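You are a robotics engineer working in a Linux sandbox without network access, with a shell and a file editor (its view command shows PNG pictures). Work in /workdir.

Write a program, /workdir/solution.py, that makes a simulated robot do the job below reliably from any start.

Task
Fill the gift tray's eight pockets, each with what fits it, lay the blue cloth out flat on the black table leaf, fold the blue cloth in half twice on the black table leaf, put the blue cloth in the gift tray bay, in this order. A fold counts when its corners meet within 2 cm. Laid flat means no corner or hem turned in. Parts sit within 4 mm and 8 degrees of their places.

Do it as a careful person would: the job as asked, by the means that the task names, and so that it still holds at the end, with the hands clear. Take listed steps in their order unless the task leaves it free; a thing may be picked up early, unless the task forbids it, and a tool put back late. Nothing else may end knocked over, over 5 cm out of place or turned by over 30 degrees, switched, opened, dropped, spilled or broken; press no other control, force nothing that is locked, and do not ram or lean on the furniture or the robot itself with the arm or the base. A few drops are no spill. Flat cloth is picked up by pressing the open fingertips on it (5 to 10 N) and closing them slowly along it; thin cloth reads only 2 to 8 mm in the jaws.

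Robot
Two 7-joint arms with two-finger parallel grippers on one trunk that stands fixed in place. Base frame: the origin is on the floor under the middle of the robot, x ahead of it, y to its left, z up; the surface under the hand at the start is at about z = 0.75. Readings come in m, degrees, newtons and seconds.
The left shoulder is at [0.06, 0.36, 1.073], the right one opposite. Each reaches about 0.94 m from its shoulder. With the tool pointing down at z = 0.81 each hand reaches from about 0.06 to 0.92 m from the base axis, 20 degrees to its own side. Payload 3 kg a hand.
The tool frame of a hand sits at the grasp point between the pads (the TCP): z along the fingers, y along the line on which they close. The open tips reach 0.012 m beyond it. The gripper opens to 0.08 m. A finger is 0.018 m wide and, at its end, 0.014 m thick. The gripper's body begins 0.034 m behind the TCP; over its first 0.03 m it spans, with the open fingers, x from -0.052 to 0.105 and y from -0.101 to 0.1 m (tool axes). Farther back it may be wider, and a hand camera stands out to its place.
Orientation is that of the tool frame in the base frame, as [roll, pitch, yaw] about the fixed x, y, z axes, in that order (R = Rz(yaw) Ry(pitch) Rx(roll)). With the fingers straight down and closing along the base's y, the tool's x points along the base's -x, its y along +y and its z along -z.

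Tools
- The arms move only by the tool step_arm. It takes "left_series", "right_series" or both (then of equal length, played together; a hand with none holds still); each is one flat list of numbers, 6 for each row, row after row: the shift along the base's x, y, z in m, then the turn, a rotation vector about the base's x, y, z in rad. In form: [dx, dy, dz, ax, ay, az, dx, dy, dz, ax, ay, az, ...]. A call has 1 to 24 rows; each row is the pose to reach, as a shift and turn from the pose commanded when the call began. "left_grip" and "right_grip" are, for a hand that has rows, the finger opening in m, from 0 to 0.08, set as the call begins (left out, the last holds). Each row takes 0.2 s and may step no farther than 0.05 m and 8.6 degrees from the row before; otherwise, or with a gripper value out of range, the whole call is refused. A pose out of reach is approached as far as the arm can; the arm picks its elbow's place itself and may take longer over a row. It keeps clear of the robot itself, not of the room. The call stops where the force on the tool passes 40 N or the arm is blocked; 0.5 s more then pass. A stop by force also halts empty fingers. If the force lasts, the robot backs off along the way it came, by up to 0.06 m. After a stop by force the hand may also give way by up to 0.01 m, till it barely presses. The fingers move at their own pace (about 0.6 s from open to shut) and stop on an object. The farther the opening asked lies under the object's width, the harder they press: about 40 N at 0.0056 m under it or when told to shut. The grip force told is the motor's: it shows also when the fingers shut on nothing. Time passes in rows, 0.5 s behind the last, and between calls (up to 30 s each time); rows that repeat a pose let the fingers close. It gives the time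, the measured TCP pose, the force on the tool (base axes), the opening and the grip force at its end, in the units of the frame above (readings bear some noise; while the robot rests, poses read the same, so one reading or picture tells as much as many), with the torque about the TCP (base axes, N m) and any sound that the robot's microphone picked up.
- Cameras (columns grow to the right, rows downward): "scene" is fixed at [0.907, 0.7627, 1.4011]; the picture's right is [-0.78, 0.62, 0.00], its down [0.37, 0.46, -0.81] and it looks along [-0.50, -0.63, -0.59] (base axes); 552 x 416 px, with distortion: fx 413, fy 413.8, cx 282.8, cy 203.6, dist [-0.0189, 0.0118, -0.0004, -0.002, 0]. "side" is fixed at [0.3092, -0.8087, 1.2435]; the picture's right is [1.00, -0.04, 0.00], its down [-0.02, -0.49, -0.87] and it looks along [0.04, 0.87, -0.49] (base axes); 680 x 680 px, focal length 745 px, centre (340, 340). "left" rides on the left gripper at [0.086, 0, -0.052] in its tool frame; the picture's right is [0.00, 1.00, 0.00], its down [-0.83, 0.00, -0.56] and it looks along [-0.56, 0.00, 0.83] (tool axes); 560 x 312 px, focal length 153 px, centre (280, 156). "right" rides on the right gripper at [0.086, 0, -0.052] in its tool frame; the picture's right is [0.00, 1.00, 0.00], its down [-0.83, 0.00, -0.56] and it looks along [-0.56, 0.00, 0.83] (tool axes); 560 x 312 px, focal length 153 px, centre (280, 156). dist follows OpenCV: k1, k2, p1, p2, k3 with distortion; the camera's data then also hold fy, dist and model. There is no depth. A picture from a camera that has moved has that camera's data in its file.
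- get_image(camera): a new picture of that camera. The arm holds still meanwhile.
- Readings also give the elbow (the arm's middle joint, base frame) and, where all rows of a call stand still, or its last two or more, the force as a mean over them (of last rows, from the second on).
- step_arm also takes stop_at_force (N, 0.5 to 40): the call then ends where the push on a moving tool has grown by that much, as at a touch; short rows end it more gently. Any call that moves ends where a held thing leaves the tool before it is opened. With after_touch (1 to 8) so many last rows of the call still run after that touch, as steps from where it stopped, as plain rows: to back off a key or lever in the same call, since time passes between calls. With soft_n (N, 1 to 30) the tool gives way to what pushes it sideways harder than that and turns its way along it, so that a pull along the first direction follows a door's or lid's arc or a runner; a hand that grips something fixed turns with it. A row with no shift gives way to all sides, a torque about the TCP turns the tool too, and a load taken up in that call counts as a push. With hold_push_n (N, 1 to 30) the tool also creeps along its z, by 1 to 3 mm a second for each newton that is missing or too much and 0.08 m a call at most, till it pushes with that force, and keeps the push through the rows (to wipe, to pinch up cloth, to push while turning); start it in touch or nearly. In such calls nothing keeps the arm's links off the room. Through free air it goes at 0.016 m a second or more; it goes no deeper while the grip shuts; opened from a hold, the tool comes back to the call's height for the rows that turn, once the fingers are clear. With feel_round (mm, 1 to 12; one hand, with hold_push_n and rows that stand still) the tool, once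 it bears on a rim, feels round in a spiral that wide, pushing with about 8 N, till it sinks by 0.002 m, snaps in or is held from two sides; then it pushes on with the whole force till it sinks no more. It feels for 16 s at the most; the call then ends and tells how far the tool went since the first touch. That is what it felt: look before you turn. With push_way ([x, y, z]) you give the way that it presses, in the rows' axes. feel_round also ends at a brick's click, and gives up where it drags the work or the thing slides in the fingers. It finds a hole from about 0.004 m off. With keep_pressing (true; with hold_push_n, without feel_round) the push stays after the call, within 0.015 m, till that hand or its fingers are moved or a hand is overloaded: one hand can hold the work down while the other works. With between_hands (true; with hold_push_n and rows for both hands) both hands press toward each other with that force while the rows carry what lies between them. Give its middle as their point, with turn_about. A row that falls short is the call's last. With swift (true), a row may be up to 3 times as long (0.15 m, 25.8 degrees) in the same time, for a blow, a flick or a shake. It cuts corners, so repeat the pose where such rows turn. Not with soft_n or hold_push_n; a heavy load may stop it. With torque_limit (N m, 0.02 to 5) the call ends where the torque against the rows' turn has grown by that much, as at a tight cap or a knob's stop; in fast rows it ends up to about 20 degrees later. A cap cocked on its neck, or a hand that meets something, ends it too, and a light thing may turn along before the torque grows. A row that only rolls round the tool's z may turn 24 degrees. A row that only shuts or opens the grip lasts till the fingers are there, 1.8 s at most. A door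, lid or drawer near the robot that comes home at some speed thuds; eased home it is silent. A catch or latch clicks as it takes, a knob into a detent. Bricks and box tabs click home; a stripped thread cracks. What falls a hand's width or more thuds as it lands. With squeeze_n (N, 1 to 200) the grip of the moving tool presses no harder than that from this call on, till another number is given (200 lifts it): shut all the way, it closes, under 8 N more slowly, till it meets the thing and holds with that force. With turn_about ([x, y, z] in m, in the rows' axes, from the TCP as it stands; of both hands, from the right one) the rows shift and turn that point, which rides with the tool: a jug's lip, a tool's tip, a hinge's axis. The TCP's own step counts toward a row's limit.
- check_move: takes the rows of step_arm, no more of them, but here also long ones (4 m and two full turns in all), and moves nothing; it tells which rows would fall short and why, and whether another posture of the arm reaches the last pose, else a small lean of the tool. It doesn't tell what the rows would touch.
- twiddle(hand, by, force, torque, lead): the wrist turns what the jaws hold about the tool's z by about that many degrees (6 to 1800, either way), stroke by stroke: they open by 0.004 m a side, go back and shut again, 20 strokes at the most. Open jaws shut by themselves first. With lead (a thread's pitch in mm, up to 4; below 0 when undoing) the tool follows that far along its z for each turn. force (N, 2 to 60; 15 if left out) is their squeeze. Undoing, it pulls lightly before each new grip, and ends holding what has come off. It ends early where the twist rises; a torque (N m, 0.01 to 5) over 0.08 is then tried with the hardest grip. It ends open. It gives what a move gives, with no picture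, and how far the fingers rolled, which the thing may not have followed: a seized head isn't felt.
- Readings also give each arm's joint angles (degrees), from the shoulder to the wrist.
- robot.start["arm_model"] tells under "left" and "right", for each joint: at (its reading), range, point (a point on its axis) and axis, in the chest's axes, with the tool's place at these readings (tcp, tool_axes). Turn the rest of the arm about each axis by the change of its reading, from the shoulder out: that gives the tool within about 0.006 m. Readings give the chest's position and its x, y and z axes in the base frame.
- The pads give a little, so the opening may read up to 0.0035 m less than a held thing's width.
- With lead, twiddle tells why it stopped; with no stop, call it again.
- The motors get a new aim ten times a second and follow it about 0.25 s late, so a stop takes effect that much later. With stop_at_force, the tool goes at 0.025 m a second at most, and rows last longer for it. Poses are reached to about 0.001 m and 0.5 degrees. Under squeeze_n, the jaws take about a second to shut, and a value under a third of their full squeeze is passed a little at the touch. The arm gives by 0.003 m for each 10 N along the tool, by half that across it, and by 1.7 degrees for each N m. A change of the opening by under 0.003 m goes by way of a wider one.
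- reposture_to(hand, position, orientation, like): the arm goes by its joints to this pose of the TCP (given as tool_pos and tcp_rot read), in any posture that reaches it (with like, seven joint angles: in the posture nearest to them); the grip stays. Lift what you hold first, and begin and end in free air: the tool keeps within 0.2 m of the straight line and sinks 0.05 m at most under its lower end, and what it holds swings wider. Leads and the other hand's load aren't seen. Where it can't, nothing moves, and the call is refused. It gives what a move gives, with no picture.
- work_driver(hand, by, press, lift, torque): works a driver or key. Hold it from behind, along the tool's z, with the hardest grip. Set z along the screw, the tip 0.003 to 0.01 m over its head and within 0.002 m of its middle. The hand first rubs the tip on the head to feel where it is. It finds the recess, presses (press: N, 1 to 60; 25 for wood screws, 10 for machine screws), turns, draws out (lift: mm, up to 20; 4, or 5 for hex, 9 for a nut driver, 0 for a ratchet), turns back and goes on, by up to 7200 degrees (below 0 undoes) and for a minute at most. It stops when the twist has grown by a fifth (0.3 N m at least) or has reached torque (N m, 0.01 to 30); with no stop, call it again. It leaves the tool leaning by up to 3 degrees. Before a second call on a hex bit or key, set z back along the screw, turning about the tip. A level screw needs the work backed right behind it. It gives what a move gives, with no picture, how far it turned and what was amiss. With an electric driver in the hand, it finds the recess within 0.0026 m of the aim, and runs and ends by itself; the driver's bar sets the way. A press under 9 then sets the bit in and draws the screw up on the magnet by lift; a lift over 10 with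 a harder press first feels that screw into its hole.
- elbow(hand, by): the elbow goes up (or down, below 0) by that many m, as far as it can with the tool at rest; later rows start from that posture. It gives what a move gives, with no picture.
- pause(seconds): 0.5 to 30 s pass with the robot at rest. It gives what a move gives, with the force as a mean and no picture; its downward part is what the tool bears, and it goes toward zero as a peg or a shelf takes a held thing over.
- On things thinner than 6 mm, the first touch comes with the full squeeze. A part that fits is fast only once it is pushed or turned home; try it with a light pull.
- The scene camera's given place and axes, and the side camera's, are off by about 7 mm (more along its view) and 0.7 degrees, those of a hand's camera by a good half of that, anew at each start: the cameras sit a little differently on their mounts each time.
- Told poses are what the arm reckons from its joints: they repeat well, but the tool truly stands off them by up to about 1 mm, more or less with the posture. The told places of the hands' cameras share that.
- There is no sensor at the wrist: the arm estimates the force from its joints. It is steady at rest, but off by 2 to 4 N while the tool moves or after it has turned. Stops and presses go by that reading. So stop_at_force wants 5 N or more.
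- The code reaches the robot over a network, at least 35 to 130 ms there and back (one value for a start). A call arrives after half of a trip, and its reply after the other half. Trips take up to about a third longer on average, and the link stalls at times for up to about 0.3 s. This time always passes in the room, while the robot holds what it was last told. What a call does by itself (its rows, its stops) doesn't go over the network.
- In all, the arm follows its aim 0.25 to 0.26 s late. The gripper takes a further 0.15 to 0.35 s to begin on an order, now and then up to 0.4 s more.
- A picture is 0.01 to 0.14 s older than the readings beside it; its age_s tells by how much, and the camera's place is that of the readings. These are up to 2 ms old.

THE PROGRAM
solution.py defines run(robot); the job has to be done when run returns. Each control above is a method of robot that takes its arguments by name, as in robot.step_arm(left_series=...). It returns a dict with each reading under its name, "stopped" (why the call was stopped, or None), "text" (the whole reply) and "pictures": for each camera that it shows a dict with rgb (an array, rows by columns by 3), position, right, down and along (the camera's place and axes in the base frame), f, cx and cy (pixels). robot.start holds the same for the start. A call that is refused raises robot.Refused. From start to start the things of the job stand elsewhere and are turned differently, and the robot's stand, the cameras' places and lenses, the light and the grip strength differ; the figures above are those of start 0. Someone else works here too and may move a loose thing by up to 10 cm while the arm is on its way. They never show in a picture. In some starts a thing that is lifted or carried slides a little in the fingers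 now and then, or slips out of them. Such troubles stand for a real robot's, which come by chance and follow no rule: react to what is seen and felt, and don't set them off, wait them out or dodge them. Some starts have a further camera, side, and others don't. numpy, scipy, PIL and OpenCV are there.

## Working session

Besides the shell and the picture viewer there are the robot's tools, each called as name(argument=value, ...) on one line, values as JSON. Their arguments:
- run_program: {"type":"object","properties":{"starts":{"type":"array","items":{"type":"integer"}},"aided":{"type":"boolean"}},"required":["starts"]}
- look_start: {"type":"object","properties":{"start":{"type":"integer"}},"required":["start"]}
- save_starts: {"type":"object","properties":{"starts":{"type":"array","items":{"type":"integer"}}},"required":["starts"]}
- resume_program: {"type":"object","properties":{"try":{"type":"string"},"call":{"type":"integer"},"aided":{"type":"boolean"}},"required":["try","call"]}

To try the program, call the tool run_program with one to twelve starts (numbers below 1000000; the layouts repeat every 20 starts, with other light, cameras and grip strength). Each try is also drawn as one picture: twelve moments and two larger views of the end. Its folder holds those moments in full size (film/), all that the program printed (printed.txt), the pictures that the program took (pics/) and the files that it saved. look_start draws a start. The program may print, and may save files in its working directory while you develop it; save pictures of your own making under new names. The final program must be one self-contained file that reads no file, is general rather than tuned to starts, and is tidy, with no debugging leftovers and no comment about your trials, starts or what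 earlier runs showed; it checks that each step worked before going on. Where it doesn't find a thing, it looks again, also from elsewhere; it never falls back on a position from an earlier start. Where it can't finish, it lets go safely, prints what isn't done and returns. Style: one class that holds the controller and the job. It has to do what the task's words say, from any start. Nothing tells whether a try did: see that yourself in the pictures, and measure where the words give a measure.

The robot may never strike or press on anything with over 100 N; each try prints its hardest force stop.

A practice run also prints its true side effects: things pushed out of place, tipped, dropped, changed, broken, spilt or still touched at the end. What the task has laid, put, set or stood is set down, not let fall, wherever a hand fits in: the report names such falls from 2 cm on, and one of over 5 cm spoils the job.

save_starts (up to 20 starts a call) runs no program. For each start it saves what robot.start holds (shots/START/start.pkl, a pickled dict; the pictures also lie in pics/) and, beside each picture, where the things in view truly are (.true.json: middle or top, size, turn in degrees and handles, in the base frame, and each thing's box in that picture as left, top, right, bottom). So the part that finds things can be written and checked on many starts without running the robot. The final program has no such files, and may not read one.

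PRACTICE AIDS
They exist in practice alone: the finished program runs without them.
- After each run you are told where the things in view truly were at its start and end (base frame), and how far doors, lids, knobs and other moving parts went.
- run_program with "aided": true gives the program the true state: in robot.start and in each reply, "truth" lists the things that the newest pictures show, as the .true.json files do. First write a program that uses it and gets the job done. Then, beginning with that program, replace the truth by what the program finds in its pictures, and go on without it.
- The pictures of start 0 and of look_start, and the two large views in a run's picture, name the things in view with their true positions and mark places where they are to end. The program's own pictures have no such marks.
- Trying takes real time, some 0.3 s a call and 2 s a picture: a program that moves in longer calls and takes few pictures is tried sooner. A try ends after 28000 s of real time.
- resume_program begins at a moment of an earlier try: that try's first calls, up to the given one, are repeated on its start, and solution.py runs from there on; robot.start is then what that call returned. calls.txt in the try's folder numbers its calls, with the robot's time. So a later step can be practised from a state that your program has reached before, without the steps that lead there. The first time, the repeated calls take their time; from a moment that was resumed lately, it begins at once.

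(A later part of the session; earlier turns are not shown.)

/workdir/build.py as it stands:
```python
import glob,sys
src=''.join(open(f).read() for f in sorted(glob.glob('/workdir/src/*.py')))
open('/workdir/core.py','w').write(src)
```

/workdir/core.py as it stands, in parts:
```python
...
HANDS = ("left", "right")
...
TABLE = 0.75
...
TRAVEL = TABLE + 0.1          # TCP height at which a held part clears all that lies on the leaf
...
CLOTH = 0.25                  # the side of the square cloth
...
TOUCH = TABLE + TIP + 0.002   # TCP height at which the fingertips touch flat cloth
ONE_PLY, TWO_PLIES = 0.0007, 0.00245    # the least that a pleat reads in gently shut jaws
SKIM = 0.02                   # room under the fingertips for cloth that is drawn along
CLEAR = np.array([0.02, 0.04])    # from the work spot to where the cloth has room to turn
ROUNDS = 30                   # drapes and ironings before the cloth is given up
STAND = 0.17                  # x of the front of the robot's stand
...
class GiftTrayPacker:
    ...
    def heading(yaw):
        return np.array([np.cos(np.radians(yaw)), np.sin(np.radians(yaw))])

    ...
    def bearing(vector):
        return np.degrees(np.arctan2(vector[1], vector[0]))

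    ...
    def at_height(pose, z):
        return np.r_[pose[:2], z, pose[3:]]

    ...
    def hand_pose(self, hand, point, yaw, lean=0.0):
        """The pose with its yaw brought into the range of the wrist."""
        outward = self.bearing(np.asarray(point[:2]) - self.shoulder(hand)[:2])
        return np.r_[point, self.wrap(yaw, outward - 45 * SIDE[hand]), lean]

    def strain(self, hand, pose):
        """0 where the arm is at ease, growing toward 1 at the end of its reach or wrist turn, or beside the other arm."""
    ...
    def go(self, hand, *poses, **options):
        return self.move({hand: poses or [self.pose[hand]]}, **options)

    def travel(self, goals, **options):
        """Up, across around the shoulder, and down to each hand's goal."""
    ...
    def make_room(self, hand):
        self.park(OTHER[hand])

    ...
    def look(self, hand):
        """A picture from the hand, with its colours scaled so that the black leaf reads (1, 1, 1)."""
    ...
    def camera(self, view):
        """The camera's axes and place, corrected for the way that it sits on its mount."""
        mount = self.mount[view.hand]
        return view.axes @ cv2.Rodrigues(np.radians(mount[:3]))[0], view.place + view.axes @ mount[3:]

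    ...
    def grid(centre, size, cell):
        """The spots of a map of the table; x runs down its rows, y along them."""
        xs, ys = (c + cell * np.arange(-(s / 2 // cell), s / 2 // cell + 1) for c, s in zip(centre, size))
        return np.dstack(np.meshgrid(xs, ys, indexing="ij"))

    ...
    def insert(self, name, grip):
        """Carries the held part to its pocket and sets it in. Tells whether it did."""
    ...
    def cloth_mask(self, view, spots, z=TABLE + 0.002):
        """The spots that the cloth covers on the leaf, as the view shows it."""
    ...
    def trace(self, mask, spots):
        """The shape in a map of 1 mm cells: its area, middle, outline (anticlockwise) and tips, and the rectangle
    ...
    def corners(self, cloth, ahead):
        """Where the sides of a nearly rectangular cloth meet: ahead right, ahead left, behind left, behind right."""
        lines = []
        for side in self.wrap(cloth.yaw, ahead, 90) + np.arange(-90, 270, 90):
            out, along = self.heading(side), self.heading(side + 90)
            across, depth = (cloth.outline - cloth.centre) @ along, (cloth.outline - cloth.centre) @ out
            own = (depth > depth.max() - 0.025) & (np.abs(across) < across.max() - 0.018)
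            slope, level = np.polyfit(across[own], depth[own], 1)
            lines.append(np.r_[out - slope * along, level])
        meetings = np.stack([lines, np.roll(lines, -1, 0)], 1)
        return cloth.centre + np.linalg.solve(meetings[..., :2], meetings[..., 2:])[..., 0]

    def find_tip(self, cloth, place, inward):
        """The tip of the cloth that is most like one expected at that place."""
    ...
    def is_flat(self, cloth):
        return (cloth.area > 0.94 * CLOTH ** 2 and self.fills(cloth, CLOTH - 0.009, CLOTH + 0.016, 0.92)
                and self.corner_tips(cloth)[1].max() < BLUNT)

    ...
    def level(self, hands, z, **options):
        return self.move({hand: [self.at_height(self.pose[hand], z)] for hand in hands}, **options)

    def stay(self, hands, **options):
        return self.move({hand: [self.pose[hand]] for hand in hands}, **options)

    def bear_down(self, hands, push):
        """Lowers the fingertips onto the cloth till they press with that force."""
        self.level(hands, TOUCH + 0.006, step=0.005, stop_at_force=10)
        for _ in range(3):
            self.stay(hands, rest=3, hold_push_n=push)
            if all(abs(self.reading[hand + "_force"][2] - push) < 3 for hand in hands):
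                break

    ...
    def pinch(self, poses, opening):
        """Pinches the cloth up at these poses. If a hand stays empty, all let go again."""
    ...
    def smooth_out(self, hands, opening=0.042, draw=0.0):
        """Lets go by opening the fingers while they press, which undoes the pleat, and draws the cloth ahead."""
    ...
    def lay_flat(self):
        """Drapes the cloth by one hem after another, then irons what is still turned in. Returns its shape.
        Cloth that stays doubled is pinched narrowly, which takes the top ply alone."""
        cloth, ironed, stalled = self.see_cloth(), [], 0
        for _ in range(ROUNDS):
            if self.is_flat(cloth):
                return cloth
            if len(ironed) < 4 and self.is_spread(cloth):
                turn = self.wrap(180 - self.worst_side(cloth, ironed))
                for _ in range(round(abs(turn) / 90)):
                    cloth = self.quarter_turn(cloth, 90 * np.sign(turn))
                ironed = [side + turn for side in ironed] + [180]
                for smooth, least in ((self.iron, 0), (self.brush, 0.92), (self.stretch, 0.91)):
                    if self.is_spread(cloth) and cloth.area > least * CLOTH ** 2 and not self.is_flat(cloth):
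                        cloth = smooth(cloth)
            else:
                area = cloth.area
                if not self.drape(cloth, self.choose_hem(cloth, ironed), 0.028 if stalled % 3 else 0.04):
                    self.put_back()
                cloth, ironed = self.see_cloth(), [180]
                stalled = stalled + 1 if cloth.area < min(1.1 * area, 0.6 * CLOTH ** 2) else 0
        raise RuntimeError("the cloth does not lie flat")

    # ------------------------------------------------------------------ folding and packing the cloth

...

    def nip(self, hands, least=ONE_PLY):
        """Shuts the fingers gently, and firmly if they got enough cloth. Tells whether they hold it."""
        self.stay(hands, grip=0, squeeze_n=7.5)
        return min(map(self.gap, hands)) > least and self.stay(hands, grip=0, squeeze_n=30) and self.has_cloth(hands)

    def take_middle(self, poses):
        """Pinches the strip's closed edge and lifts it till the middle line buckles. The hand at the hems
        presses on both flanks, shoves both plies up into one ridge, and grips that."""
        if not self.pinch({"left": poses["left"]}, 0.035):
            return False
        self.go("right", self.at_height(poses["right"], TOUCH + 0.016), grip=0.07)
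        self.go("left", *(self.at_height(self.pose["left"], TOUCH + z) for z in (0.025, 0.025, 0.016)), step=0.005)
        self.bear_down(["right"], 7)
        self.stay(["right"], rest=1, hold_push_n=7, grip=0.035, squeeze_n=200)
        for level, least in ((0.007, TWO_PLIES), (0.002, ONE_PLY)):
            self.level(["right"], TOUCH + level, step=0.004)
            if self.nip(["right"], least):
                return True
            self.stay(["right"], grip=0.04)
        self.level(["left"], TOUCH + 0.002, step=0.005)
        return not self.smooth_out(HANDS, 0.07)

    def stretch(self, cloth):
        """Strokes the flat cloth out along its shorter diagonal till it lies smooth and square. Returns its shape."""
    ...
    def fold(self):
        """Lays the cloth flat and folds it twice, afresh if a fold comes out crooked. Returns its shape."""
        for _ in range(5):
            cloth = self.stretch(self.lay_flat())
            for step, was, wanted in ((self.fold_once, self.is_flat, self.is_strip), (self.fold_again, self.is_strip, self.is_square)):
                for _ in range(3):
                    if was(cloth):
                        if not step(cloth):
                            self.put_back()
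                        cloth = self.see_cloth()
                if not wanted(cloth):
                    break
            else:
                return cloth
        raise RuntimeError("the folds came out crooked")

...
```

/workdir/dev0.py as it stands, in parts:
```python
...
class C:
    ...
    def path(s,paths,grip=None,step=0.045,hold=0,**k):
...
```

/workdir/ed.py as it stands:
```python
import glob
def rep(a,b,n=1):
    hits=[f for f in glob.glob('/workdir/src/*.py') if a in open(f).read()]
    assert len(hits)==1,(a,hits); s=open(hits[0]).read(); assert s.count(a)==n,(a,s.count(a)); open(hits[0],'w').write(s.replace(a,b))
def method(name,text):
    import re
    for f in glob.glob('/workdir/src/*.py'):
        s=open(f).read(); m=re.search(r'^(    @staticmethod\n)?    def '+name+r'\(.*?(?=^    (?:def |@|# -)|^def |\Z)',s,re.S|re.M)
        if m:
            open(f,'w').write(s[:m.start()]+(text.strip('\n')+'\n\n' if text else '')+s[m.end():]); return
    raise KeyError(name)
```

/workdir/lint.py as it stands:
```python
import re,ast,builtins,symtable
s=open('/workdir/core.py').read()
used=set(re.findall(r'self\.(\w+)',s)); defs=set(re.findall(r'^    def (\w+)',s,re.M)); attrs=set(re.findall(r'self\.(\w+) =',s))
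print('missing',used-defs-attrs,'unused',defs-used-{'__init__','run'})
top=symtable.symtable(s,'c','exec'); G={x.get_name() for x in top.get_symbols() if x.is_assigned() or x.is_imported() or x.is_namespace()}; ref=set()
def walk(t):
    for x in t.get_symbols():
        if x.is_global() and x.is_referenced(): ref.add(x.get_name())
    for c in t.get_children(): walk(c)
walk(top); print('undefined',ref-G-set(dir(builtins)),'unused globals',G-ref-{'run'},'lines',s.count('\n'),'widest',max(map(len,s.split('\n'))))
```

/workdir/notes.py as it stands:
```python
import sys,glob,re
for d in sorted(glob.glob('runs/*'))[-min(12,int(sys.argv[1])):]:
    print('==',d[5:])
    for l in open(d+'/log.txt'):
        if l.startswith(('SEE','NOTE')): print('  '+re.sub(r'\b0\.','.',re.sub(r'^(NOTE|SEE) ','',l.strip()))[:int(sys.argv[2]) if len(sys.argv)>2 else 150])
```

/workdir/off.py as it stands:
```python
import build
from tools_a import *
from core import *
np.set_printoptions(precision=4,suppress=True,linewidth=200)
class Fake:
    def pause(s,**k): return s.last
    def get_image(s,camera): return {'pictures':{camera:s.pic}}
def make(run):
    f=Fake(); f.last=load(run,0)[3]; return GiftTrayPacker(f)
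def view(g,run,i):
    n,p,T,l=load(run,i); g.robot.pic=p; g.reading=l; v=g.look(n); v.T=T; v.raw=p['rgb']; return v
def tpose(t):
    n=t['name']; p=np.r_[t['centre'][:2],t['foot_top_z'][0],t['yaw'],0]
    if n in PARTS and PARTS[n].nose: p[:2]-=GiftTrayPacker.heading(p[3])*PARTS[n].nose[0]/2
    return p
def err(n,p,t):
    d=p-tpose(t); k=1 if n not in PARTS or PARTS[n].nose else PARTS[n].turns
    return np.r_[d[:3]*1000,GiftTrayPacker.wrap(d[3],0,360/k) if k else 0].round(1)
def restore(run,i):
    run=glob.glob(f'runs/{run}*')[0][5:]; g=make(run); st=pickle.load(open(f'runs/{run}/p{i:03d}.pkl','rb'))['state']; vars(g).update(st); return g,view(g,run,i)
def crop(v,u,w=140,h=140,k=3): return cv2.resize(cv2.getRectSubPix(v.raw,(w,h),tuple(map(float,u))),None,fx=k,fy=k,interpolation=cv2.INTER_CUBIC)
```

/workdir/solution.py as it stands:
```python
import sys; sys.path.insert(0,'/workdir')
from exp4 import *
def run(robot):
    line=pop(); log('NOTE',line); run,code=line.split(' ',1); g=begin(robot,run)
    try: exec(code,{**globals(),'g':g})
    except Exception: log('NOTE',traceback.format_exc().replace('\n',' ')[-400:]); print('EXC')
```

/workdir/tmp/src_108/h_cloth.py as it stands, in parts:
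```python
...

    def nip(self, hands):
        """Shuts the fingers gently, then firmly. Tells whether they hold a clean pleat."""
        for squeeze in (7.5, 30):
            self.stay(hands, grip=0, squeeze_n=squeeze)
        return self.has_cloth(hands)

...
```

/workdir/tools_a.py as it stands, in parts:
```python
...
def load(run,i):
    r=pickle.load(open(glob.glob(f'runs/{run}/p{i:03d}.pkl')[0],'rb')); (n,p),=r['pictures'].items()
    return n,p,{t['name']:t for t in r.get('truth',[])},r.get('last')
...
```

resume_program(try="109_start188", call=441, aided=true)

```text
start 188: the program ran to its end; ended at 888 s after 47 calls; force stops 0; side effects: none; picture: runs/121_start188/film.png
truly, at the start (base frame, m): gift tray middle [0.495, -0.509, 0.758], turned -173.0 degrees; cleaner bottle middle [0.447, 0.441, 0.763], turned 103.0 degrees; mini driver middle [0.594, 0.075, 0.758], turned -168.0 degrees; lens brush middle [0.667, 0.197, 0.759], turned -154.0 degrees; gel pot middle [0.559, 0.206, 0.761], turned -43.0 degrees; pad pot middle [0.474, 0.174, 0.76], turned 143.0 degrees; screw vial middle [0.588, 0.267, 0.763], turned -54.0 degrees; hook box middle [0.482, 0.097, 0.759], turned -51.0 degrees; wax cube middle [0.616, 0.015, 0.761], turned 106.0 degrees; blue cloth middle [0.494, -0.054, 0.766], its own corners [[0.422, 0.04, 0.77], [0.461, -0.063, 0.752], [0.477, -0.172, 0.751], [0.587, 0.004, 0.751]], 37% lying open; black table leaf top [0.518, -0.05, 0.75], turned -90.0 degrees; gift tray bay top [0.503, -0.568, 0.753], turned -173.0 degrees; corner tab middle [0.754, 0.162, 0.805], turned to 0.0 degrees (shut 0.0, open 90.0); lid ear middle [0.762, 0.207, 0.804], turned to 0.0 degrees (shut 0.0, open 90.0); lid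 ear middle [0.761, 0.204, 0.802], turned to 0.0 degrees (shut 0.0, open 90.0); box near end wall middle [0.746, 0.116, 0.806], turned to 3.0 degrees (shut 0.0, open 90.0)
truly, at the end (base frame, m): gift tray middle [0.496, -0.502, 0.758], turned -172.0 degrees; cleaner bottle middle [0.522, -0.424, 0.767], turned -172.0 degrees; mini driver middle [0.532, -0.459, 0.762], turned -172.0 degrees; lens brush middle [0.44, -0.472, 0.763], turned -172.0 degrees; gel pot middle [0.424, -0.431, 0.765], turned 147.0 degrees; pad pot middle [0.455, -0.391, 0.764], turned 141.0 degrees; screw vial middle [0.411, -0.391, 0.767], turned 126.0 degrees; hook box middle [0.543, -0.378, 0.763], turned -173.0 degrees; wax cube middle [0.497, -0.384, 0.765], turned 98.0 degrees; blue cloth middle [0.513, -0.057, 0.754], its own corners [[0.46, -0.121, 0.757], [0.462, -0.118, 0.764], [0.467, -0.121, 0.755], [0.461, -0.118, 0.755]], 26% lying open; black table leaf top [0.518, -0.05, 0.75], turned -90.0 degrees; gift tray bay top [0.504, -0.561, 0.753], turned -172.0 degrees; corner tab middle [0.741, 0.067, 0.804], turned to 0.0 degrees (shut 0.0, open 90.0); corner tab middle [0.741, 0.069, 0.807], turned to 5.0 degrees (shut 0.0, open 90.0); box near end wall middle [0.745, 0.114, 0.803], turned to 0.0 degrees (shut 0.0, open 90.0); box near end wall middle [0.746, 0.116, 0.806], turned to 3.0 degrees (shut 0.0, open 90.0)
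truly, parts that move: corner tab turns from 0 (shut) to 90 (open) degrees: 0 at the start, 0 to 0 on the way, 0 at the end; lid ear turns from 0 (shut) to 90 (open) degrees: 0 at the start, 0 to 0 on the way, 0 at the end; lid ear turns from 0 (shut) to 90 (open) degrees: 0 at the start, 0 to 0 on the way, 0 at the end; box near end wall turns from 0 (shut) to 90 (open) degrees: 3 at the start, 0 to 3 on the way, 0 at the end; corner tab turns from 0 (shut) to 90 (open) degrees: 5 at the start, 5 to 5 on the way, 5 at the end; corner tab turns from 0 (shut) to 90 (open) degrees: 0 at the start, 0 to 0 on the way, 0 at the end; box near end wall turns from 0 (shut) to 90 (open) degrees: 3 at the start, 3 to 3 on the way, 3 at the end; box near end wall turns from 0 (shut) to 90 (open) degrees: 0 at the start, 0 to 0 on the way, 0 at the end
```

```bash
cd /workdir && python3 notes.py 2 170; cat > tmp/rv2.py <<'EOF'
import pickle,sys,cv2,glob,numpy as np
rows=[]
for a in sys.argv[1:]:
    r,ids=a.split(':'); R=[]
    for j in ids.split(','):
        d=pickle.load(open(glob.glob(f'runs/{r}*')[0]+f'/p{int(j):03d}.pkl','rb')); (k,p),=d['pictures'].items(); im=np.array(p['rgb'])
        im=im[160:270,215:345] if k=='right' else im[60:280,150:410]
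        im=cv2.resize(im,(286,242),interpolation=cv2.INTER_CUBIC); R.append(np.clip(im*(150/np.percentile(im,90)),0,255).astype(np.uint8)[::-1,::-1])
    rows.append(np.hstack(R))
cv2.imwrite('tmp/a.png',np.vstack(rows)[...,::-1])
EOF
python3 tmp/rv2.py 120:1,2,3,4,9 121:1,2,3,4,9
```

```text
== 120_start188
  109_start188 f3(g,lambda g,P:tD(g,P)); log('NOTE puff',g.puff(g.see_cloth()))
  0 STRIP @3 .5 .5 [128,253] .97 z17 s [-57,-59,-60,-59] t [123,119,-124,-122] z [1,8,4,1]
  fold_again
  mid 1 [21, 350] [-100,-96,98,96] [-1,-2,-5,-4]
  high 2 [21, 101] [-103,-98,101,99] [0,-1,-3,-3]
  low 3 [21, 101] [-103,-98,101,99] [0,-1,-3,-3]
  pinched 4 [21, 32] [-98,-94,97,97] [-7,-7,-7,-5]
  hang 5 @26 [21, 32] [3,-17,12,9] [-59,-63,-65,-63] [50,59,56,54] 149
  7 SQUARE @40 .26 a163 [130,130] .96 z18 s [-4,-4,8,0] t [-1,2,-3,3] z [6,13,5,5] MAX 15
  8 SQUARE @42 .26 a162 [130,130] .96 z18 s [-4,-4,8,0] t [-1,2,-3,3] z [6,13,5,5] MAX 15
  puff .020391213081309385
== 121_start188
  109_start188 f3(g,lambda g,P:tD(g,P,gap=.006,hi=.015)); log('NOTE puff',g.puff(g.see_cloth()))
  0 STRIP @3 .5 .5 [128,253] .97 z17 s [-57,-59,-60,-59] t [123,119,-124,-122] z [1,8,4,1]
  fold_again
  mid 1 [24, 350] [-102,-96,102,100] [-1,-2,-2,-1]
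  high 2 [24, 105] [-104,-99,105,103] [0,-1,1,1]
  low 3 [24, 105] [-104,-99,105,103] [0,-1,1,1]
  pinched 4 [24, 32] [-98,-95,98,97] [-9,-9,-11,-10]
  hang 5 @27 [24, 32] [4,-15,15,11] [-68,-67,-69,-66] [49,57,52,51] 149
  7 SQUARE @41 .26 a162 [128,130] .97 z17 s [-3,-1,5,-2] t [-2,2,-2,2] z [7,14,5,5] MAX 11
  8 SQUARE @43 .26 a162 [128,130] .98 z17 s [-3,-1,5,-2] t [-2,2,-2,2] z [7,14,5,5] MAX 11
  puff .016310747769541504
```

View /workdir/tmp/a.png

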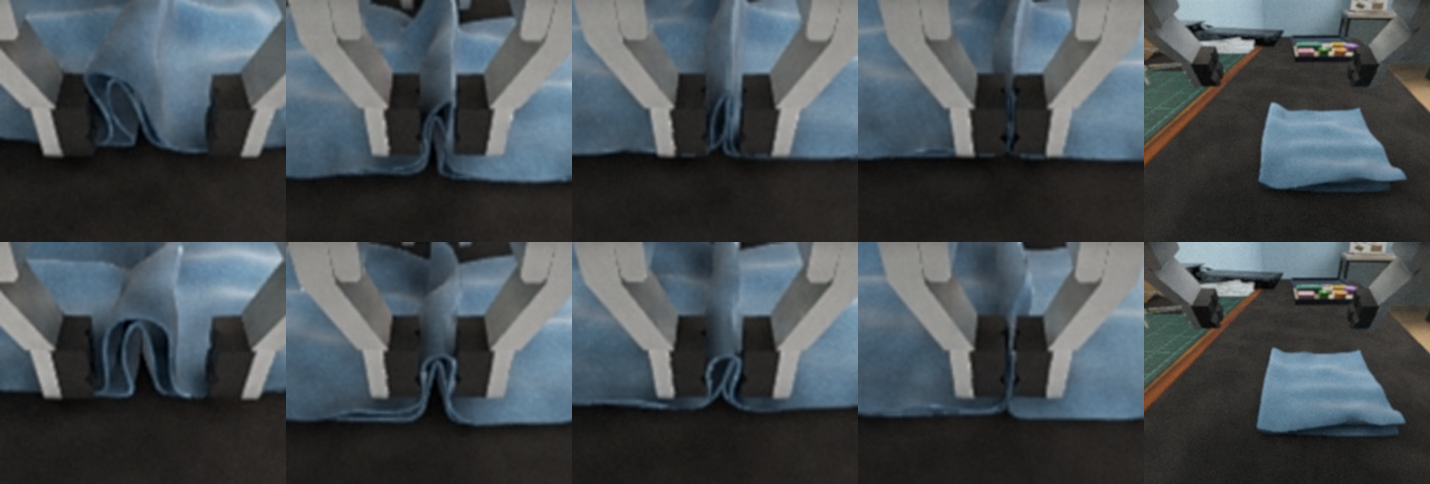

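```bash
cd /workdir && cat > tmp/e6.py <<'EOF'
import sys; sys.path.insert(0,'/workdir')
from ed import *
method('take_middle','''
    def take_middle(self, poses):
        """Pinches the strip's closed edge and lifts it till the middle line buckles. The hand at the hems presses on
        both flanks and shoves them up into a ridge, strokes down it so that the plies nest, and grips it."""
        if not self.pinch({"left": poses["left"]}, 0.035):
            return False
        self.go("right", self.at_height(poses["right"], TOUCH + 0.016), grip=0.07)
        self.go("left", *(self.at_height(self.pose["left"], TOUCH + z) for z in (0.025, 0.025, 0.016)), step=0.005)
        self.bear_down(["right"], 7)
        self.stay(["right"], rest=1, hold_push_n=7, grip=0.035, squeeze_n=200)
        self.level(["right"], TOUCH + 0.016, step=0.005)
        self.stay(["right"], grip=0.01, squeeze_n=7.5)
        self.level(["right"], TOUCH + 0.003, step=0.003)
        if self.nip(["right"]):
            return True
        self.level(["left"], TOUCH + 0.002, step=0.005)
        return not self.smooth_out(HANDS)
''')
rep("def nip(self, hands, least=ONE_PLY):","def nip(self, hands):")
rep("return min(map(self.gap, hands)) > least and","return min(map(self.gap, hands)) > ONE_PLY and")
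rep("and firmly if they got enough cloth.","and firmly if they got the cloth.")
rep("ONE_PLY, TWO_PLIES = 0.0007, 0.00245    # the least","ONE_PLY = 0.0007              # the least")
rep("ROUNDS = 30                   # drapes and ironings before the cloth is given up",
"CHOOSY = 1800                 # seconds into the job till which a fold that is merely doubtful is made afresh\nPATIENCE = 2500               # seconds into the job till which the cloth is laid out afresh")
rep("for _ in range(ROUNDS):\n            if self.is_flat(cloth):\n                return cloth\n",
    "while not self.is_flat(cloth):\n            if self.reading[\"clock\"] > PATIENCE:\n                raise RuntimeError(\"the cloth does not lie flat\")\n")
rep('''        raise RuntimeError("the cloth does not lie flat")

''','''        return cloth

''')
rep('''            else:
                return cloth
        raise RuntimeError("the folds came out crooked")''','''            else:
                if self.is_neat(cloth) or self.reading["clock"] > CHOOSY:
                    return cloth
        raise RuntimeError("the folds came out crooked")''')
rep('''        for _ in range(5):
            cloth = self.stretch(self.lay_flat())''','''        for _ in range(10):
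            cloth = self.stretch(self.lay_flat())''')
method('puff','''
    def is_neat(self, cloth):
        """Looks across the folded cloth from its closed side. A ply that falls short of the others
        bulges out of the crease, which makes the cloth long, or high at the hems."""
        corners = self.corners(cloth, 15)
        out = self.bearing(corners[0] - corners[3]) - 90
        self.make_room("left")
        self.travel({"left": self.hand_pose("left", np.r_[(0.2, 0.6, 0.2, 0) @ corners, TRAVEL], out, -16)}, grip=0.08, rest=1)
        view, spots = self.look("left"), self.grid(cloth.middle, (0.4, 0.4), 0.001)
        eye = self.camera(view)[1]
        depths = (spots[self.cloth_mask(view, spots)] - eye[:2]) @ self.heading(out)
        hem = (corners[0] - eye[:2]) @ self.heading(out) - 0.003
        height = (eye[2] - TABLE) * (1 - hem / depths.max(initial=hem))
        print("The folded cloth measures {:.0f} x {:.0f} x {:.0f} mm".format(*1000 * np.r_[cloth.size, height]))
        return cloth.size[1] < CLOTH / 2 + 0.0085 and height < 0.021
''')
EOF
python3 tmp/e6.py && python3 build.py && python3 lint.py | tail -3; sed -n '/def lay_flat/,/# ---/p' core.py; cp core.py solution.py; cp -r src tmp/src_122; grep -n "def hand_pose" -A8 core.py; python3 - <<'EOF'
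import sys; sys.path.insert(0,'/workdir')
from off import *
import glob
# offline check of the side look's pose for near and far leaves
for r,i in (('114_start217',126),('114_start201',112),('114_start210',114),('114_start207',134)):
    g,v=restore(r,i); q=np.array(v.T['blue cloth']['own_corners']); S=g.grid((g.leaf[0],q[:,1].mean()),(.5,.8),.001); c=g.trace(g.cloth_mask(v,S),S)
    C=g.corners(c,15); out=g.bearing(C[0]-C[3])-90; p=g.hand_pose('left',np.r_[(.2,.6,.2,0)@C,TRAVEL],out,-16); print(r,p.round(3),round(g.strain('left',p),2))
EOF
```

```text
missing set() unused set()
undefined set() unused globals set() lines 1643 widest 139
    def lay_flat(self):
        """Drapes the cloth by one hem after another, then irons what is still turned in. Returns its shape.
        Cloth that stays doubled is pinched narrowly, which takes the top ply alone."""
        cloth, ironed, stalled = self.see_cloth(), [], 0
        while not self.is_flat(cloth):
            if self.reading["clock"] > PATIENCE:
                raise RuntimeError("the cloth does not lie flat")
            if len(ironed) < 4 and self.is_spread(cloth):
                turn = self.wrap(180 - self.worst_side(cloth, ironed))
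                for _ in range(round(abs(turn) / 90)):
                    cloth = self.quarter_turn(cloth, 90 * np.sign(turn))
                ironed = [side + turn for side in ironed] + [180]
                for smooth, least in ((self.iron, 0), (self.brush, 0.92), (self.stretch, 0.91)):
                    if self.is_spread(cloth) and cloth.area > least * CLOTH ** 2 and not self.is_flat(cloth):
                        cloth = smooth(cloth)
            else:
                area = cloth.area
                if not self.drape(cloth, self.choose_hem(cloth, ironed), 0.028 if stalled % 3 else 0.04):
                    self.put_back()
                cloth, ironed = self.see_cloth(), [180]
                stalled = stalled + 1 if cloth.area < min(1.1 * area, 0.6 * CLOTH ** 2) else 0
        return cloth

    # ------------------------------------------------------------------ folding and packing the cloth
133:    def hand_pose(self, hand, point, yaw, lean=0.0):
134-        """The pose with its yaw brought into the range of the wrist."""
135-        outward = self.bearing(np.asarray(point[:2]) - self.shoulder(hand)[:2])
136-        return np.r_[point, self.wrap(yaw, outward - 45 * SIDE[hand]), lean]
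137-
138-    def strain(self, hand, pose):
139-        """0 where the arm is at ease, growing toward 1 at the end of its reach or wrist turn, or beside the other arm."""
140-        way = pose[:3] - self.shoulder(hand)
141-        own = way @ self.axes(pose)
114_start217 [  0.425  -0.006   0.85  -81.155 -16.   ] 0
114_start201 [  0.649   0.004   0.85  -83.369 -16.   ] 0
114_start210 [  0.485   0.032   0.85  -80.311 -16.   ] 0
114_start207 [  0.446  -0.012   0.85  -83.812 -16.   ] 0
```

```bash
cd /workdir && cmp core.py solution.py && wc -l solution.py && python3 lint.py | tail -5
```

```text
1643 solution.py
missing set() unused set()
undefined set() unused globals set() lines 1643 widest 139
```

run_program(starts=[220,221,222,223,224,225,226,227,228,229,230,231])

```text
start 220: the program ran to its end; ended at 1902 s after 898 calls; force stops 2, the hardest at 40 N; side effects: none; picture: runs/122_start220/film.png
truly, at the start (base frame, m): gift tray middle [0.382, -0.228, 0.758], turned -7.0 degrees; cleaner bottle middle [0.398, 0.32, 0.763], turned -135.0 degrees; mini driver middle [0.54, 0.131, 0.758], turned -135.0 degrees; lens brush middle [0.529, 0.256, 0.759], turned -170.0 degrees; gel pot middle [0.429, 0.208, 0.761], turned -27.0 degrees; pad pot middle [0.492, 0.573, 0.76], turned -49.0 degrees; screw vial middle [0.584, 0.356, 0.763], turned 23.0 degrees; hook box middle [0.517, 0.337, 0.759], turned -8.0 degrees; wax cube middle [0.374, 0.414, 0.761], turned -104.0 degrees; blue cloth middle [0.392, 0.049, 0.765], its own corners [[0.362, 0.155, 0.751], [0.368, 0.041, 0.75], [0.42, -0.065, 0.751], [0.458, 0.119, 0.751]], 35% lying open; black table leaf top [0.418, 0.1, 0.75], turned -90.0 degrees; gift tray bay top [0.389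, -0.17, 0.753], turned -7.0 degrees; corner tab middle [0.654, 0.312, 0.805], turned to 0.0 degrees (shut 0.0, open 90.0); box near end wall middle [0.646, 0.266, 0.806], turned to 3.0 degrees (shut 0.0, open 90.0); lid ear middle [0.662, 0.356, 0.804], turned to 0.0 degrees (shut 0.0, open 90.0); box near end wall middle [0.645, 0.264, 0.803], turned to 0.0 degrees (shut 0.0, open 90.0)
truly, at the end (base frame, m): gift tray middle [0.38, -0.232, 0.758], turned -6.0 degrees; cleaner bottle middle [0.336, -0.302, 0.767], turned -6.0 degrees; mini driver middle [0.334, -0.265, 0.762], turned -6.0 degrees; lens brush middle [0.427, -0.275, 0.763], turned -6.0 degrees; gel pot middle [0.434, -0.317, 0.765], turned 42.0 degrees; pad pot middle [0.393, -0.35, 0.764], turned -76.0 degrees; screw vial middle [0.435, -0.36, 0.767], turned -5.0 degrees; hook box middle [0.304, -0.341, 0.763], turned -6.0 degrees; wax cube middle [0.35, -0.346, 0.765], turned -96.0 degrees; blue cloth middle [0.381, -0.177, 0.758], its own corners [[0.345, -0.107, 0.77], [0.344, -0.106, 0.768], [0.339, -0.108, 0.763], [0.334, -0.11, 0.756]], 26% lying open; black table leaf top [0.418, 0.1, 0.75], turned -90.0 degrees; gift tray bay top [0.386, -0.174, 0.753], turned -6.0 degrees; torn plastic bag middle [0.566, 0.634, 0.752], its own corners [[0.521, 0.533, 0.752], [0.613, 0.533, 0.751], [0.613, 0.743, 0.753], [0.521, 0.743, 0.753]], 100% lying open; lid ear middle [0.646, 0.516, 0.814], turned to 90.0 degrees (shut 0.0, open 90.0); corner tab middle [0.643, 0.517, 0.769], turned to 90.0 degrees (shut 0.0, open 90.0); box near end wall middle [0.641, 0.503, 0.766], turned to 90.0 degrees (shut 0.0, open 90.0)
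truly, parts that move: corner tab turns from 0 (shut) to 90 (open) degrees: 0 at the start, 0 to 90 on the way, 90 at the end; box near end wall turns from 0 (shut) to 90 (open) degrees: 3 at the start, 3 to 3 on the way, 3 at the end; lid ear turns from 0 (shut) to 90 (open) degrees: 0 at the start, 0 to 90 on the way, 90 at the end; box near end wall turns from 0 (shut) to 90 (open) degrees: 0 at the start, 0 to 0 on the way, 0 at the end; corner tab turns from 0 (shut) to 90 (open) degrees: 0 at the start, 0 to 5 on the way, 5 at the end; left temple arm turns from 85 (shut) to 0 (open) degrees: -0 at the start, -0 to -0 on the way, -0 at the end; corner tab turns from 0 (shut) to 90 (open) degrees: 0 at the start, 0 to 0 on the way, 0 at the end; box near end wall turns from 0 (shut) to 90 (open) degrees: 90 at the start, 0 to 90 on the way, 90 at the end
Done: filling the pockets
The folded cloth measures 128 x 128 x 15 mm
Done: laying the cloth flat, folding it and putting it in the bay
Done: the last look at the pockets

start 221: the program ran to its end; ended at 2510 s after 1139 calls; force stops 0; side effects: none; picture: runs/122_start221/film.png
truly, at the start (base frame, m): gift tray middle [0.601, -0.296, 0.758], turned -176.0 degrees; cleaner bottle middle [0.518, 0.28, 0.763], turned 78.0 degrees; mini driver middle [0.681, 0.234, 0.758], turned 26.0 degrees; lens brush middle [0.726, 0.116, 0.759], turned 73.0 degrees; gel pot middle [0.786, 0.15, 0.761], turned 84.0 degrees; pad pot middle [0.609, 0.414, 0.76], turned 111.0 degrees; screw vial middle [0.75, 0.051, 0.763], turned -114.0 degrees; hook box middle [0.592, 0.196, 0.759], turned 142.0 degrees; wax cube middle [0.597, 0.361, 0.761], turned 139.0 degrees; blue cloth middle [0.561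, 0.006, 0.766], its own corners [[0.554, 0.106, 0.751], [0.539, 0.008, 0.751], [0.509, -0.045, 0.753], [0.6, 0.002, 0.75]], 26% lying open; black table leaf top [0.618, 0.0, 0.75], turned -90.0 degrees; gift tray bay top [0.604, -0.355, 0.753], turned -176.0 degrees; corner tab middle [0.841, 0.119, 0.807], turned to 5.0 degrees (shut 0.0, open 90.0); box near end wall middle [0.846, 0.166, 0.806], turned to 3.0 degrees (shut 0.0, open 90.0); corner tab middle [0.841, 0.116, 0.804], turned to 0.0 degrees (shut 0.0, open 90.0); box near end wall middle [0.845, 0.163, 0.803], turned to 0.0 degrees (shut 0.0, open 90.0)
truly, at the end (base frame, m): gift tray middle [0.6, -0.294, 0.758], turned -176.0 degrees; cleaner bottle middle [0.632, -0.216, 0.767], turned -177.0 degrees; mini driver middle [0.639, -0.254, 0.762], turned -177.0 degrees; lens brush middle [0.547, -0.26, 0.763], turned -176.0 degrees; gel pot middle [0.533, -0.218, 0.765], turned -14.0 degrees; pad pot middle [0.568, -0.18, 0.764], turned 102.0 degrees; screw vial middle [0.524, -0.177, 0.767], turned -122.0 degrees; hook box middle [0.657, -0.174, 0.763], turned 4.0 degrees; wax cube middle [0.611, -0.176, 0.765], turned 4.0 degrees; blue cloth middle [0.614, -0.032, 0.756], its own corners [[0.545, -0.073, 0.751], [0.572, -0.102, 0.751], [0.576, -0.11, 0.751], [0.596, -0.091, 0.75]], 27% lying open; black table leaf top [0.618, 0.0, 0.75], turned -90.0 degrees; gift tray bay top [0.604, -0.353, 0.753], turned -176.0 degrees
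truly, parts that move: corner tab turns from 0 (shut) to 90 (open) degrees: 5 at the start, 0 to 5 on the way, 5 at the end; box near end wall turns from 0 (shut) to 90 (open) degrees: 3 at the start, 3 to 3 on the way, 3 at the end; corner tab turns from 0 (shut) to 90 (open) degrees: 0 at the start, 0 to 0 on the way, 0 at the end; box near end wall turns from 0 (shut) to 90 (open) degrees: 0 at the start, 0 to 0 on the way, 0 at the end; lid ear turns from 0 (shut) to 90 (open) degrees: 90 at the start, 90 to 90 on the way, 90 at the end; lid ear turns from 0 (shut) to 90 (open) degrees: 0 at the start, 0 to 0 on the way, 0 at the end; lid ear turns from 0 (shut) to 90 (open) degrees: 0 at the start, 0 to 0 on the way, 0 at the end; corner tab turns from 0 (shut) to 90 (open) degrees: 0 at the start, 0 to 90 on the way, 0 at the end
Done: filling the pockets
Not done: laying the cloth flat, folding it and putting it in the bay; the last look at the pockets (the cloth does not lie flat)

start 222: the program ran to its end; ended at 2120 s after 1043 calls; force stops 1, the hardest at 40 N; side effects: none; picture: runs/122_start222/film.png
truly, at the start (base frame, m): gift tray middle [0.501, -0.394, 0.758], turned -176.0 degrees; cleaner bottle middle [0.571, 0.392, 0.763], turned 175.0 degrees; mini driver middle [0.433, 0.393, 0.758], turned 110.0 degrees; lens brush middle [0.416, 0.202, 0.759], turned 98.0 degrees; gel pot middle [0.563, 0.184, 0.761], turned 15.0 degrees; pad pot middle [0.623, 0.299, 0.76], turned -106.0 degrees; screw vial middle [0.623, 0.068, 0.763], turned 162.0 degrees; hook box middle [0.526, 0.094, 0.759], turned 95.0 degrees; wax cube middle [0.553, 0.301, 0.761], turned 93.0 degrees; blue cloth middle [0.475, -0.06, 0.765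], its own corners [[0.442, 0.041, 0.751], [0.433, -0.061, 0.752], [0.502, -0.201, 0.751], [0.554, -0.002, 0.751]], 36% lying open; black table leaf top [0.518, 0.0, 0.75], turned -90.0 degrees; gift tray bay top [0.504, -0.452, 0.753], turned -176.0 degrees; corner tab middle [0.754, 0.212, 0.805], turned to 0.0 degrees (shut 0.0, open 90.0); lid ear middle [0.762, 0.257, 0.804], turned to 0.0 degrees (shut 0.0, open 90.0); lid ear middle [0.761, 0.254, 0.802], turned to 0.0 degrees (shut 0.0, open 90.0); corner tab middle [0.753, 0.21, 0.803], turned to 0.0 degrees (shut 0.0, open 90.0)
truly, at the end (base frame, m): gift tray middle [0.501, -0.399, 0.758], turned -175.0 degrees; cleaner bottle middle [0.53, -0.322, 0.767], turned -176.0 degrees; mini driver middle [0.54, -0.36, 0.762], turned -175.0 degrees; lens brush middle [0.443, -0.367, 0.765], turned -176.0 degrees; gel pot middle [0.433, -0.326, 0.765], turned -85.0 degrees; pad pot middle [0.467, -0.287, 0.764], turned 70.0 degrees; screw vial middle [0.423, -0.285, 0.767], turned 116.0 degrees; hook box middle [0.555, -0.279, 0.763], turned -175.0 degrees; wax cube middle [0.51, -0.283, 0.765], turned -85.0 degrees; blue cloth middle [0.502, -0.459, 0.759], its own corners [[0.557, -0.396, 0.76], [0.546, -0.391, 0.756], [0.561, -0.406, 0.763], [0.562, -0.404, 0.758]], 25% lying open; black table leaf top [0.518, 0.0, 0.75], turned -90.0 degrees; gift tray bay top [0.506, -0.458, 0.753], turned -175.0 degrees; torn plastic bag middle [0.665, 0.534, 0.752], its own corners [[0.621, 0.433, 0.752], [0.713, 0.433, 0.751], [0.713, 0.643, 0.753], [0.621, 0.643, 0.753]], 100% lying open
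truly, parts that move: corner tab turns from 0 (shut) to 90 (open) degrees: 0 at the start, 0 to 5 on the way, 5 at the end; lid ear turns from 0 (shut) to 90 (open) degrees: 0 at the start, 0 to 0 on the way, 0 at the end; lid ear turns from 0 (shut) to 90 (open) degrees: 0 at the start, 0 to 0 on the way, 0 at the end; corner tab turns from 0 (shut) to 90 (open) degrees: 0 at the start, 0 to 0 on the way, 0 at the end; lid ear turns from 0 (shut) to 90 (open) degrees: 90 at the start, 90 to 90 on the way, 90 at the end; corner tab turns from 0 (shut) to 90 (open) degrees: 0 at the start, 0 to 90 on the way, 0 at the end; left temple arm turns from 85 (shut) to 0 (open) degrees: -0 at the start, -0 to -0 on the way, -0 at the end; right temple arm turns from 88 (shut) to 0 (open) degrees: 0 at the start, 0 to 0 on the way, 0 at the end
Done: filling the pockets
The folded cloth measures 130 x 134 x 21 mm
The folded cloth measures 128 x 130 x 13 mm
Done: laying the cloth flat, folding it and putting it in the bay
Done: the last look at the pockets

start 223: the program ran to its end; ended at 782 s after 429 calls; force stops 0; side effects: none; picture: runs/122_start223/film.png
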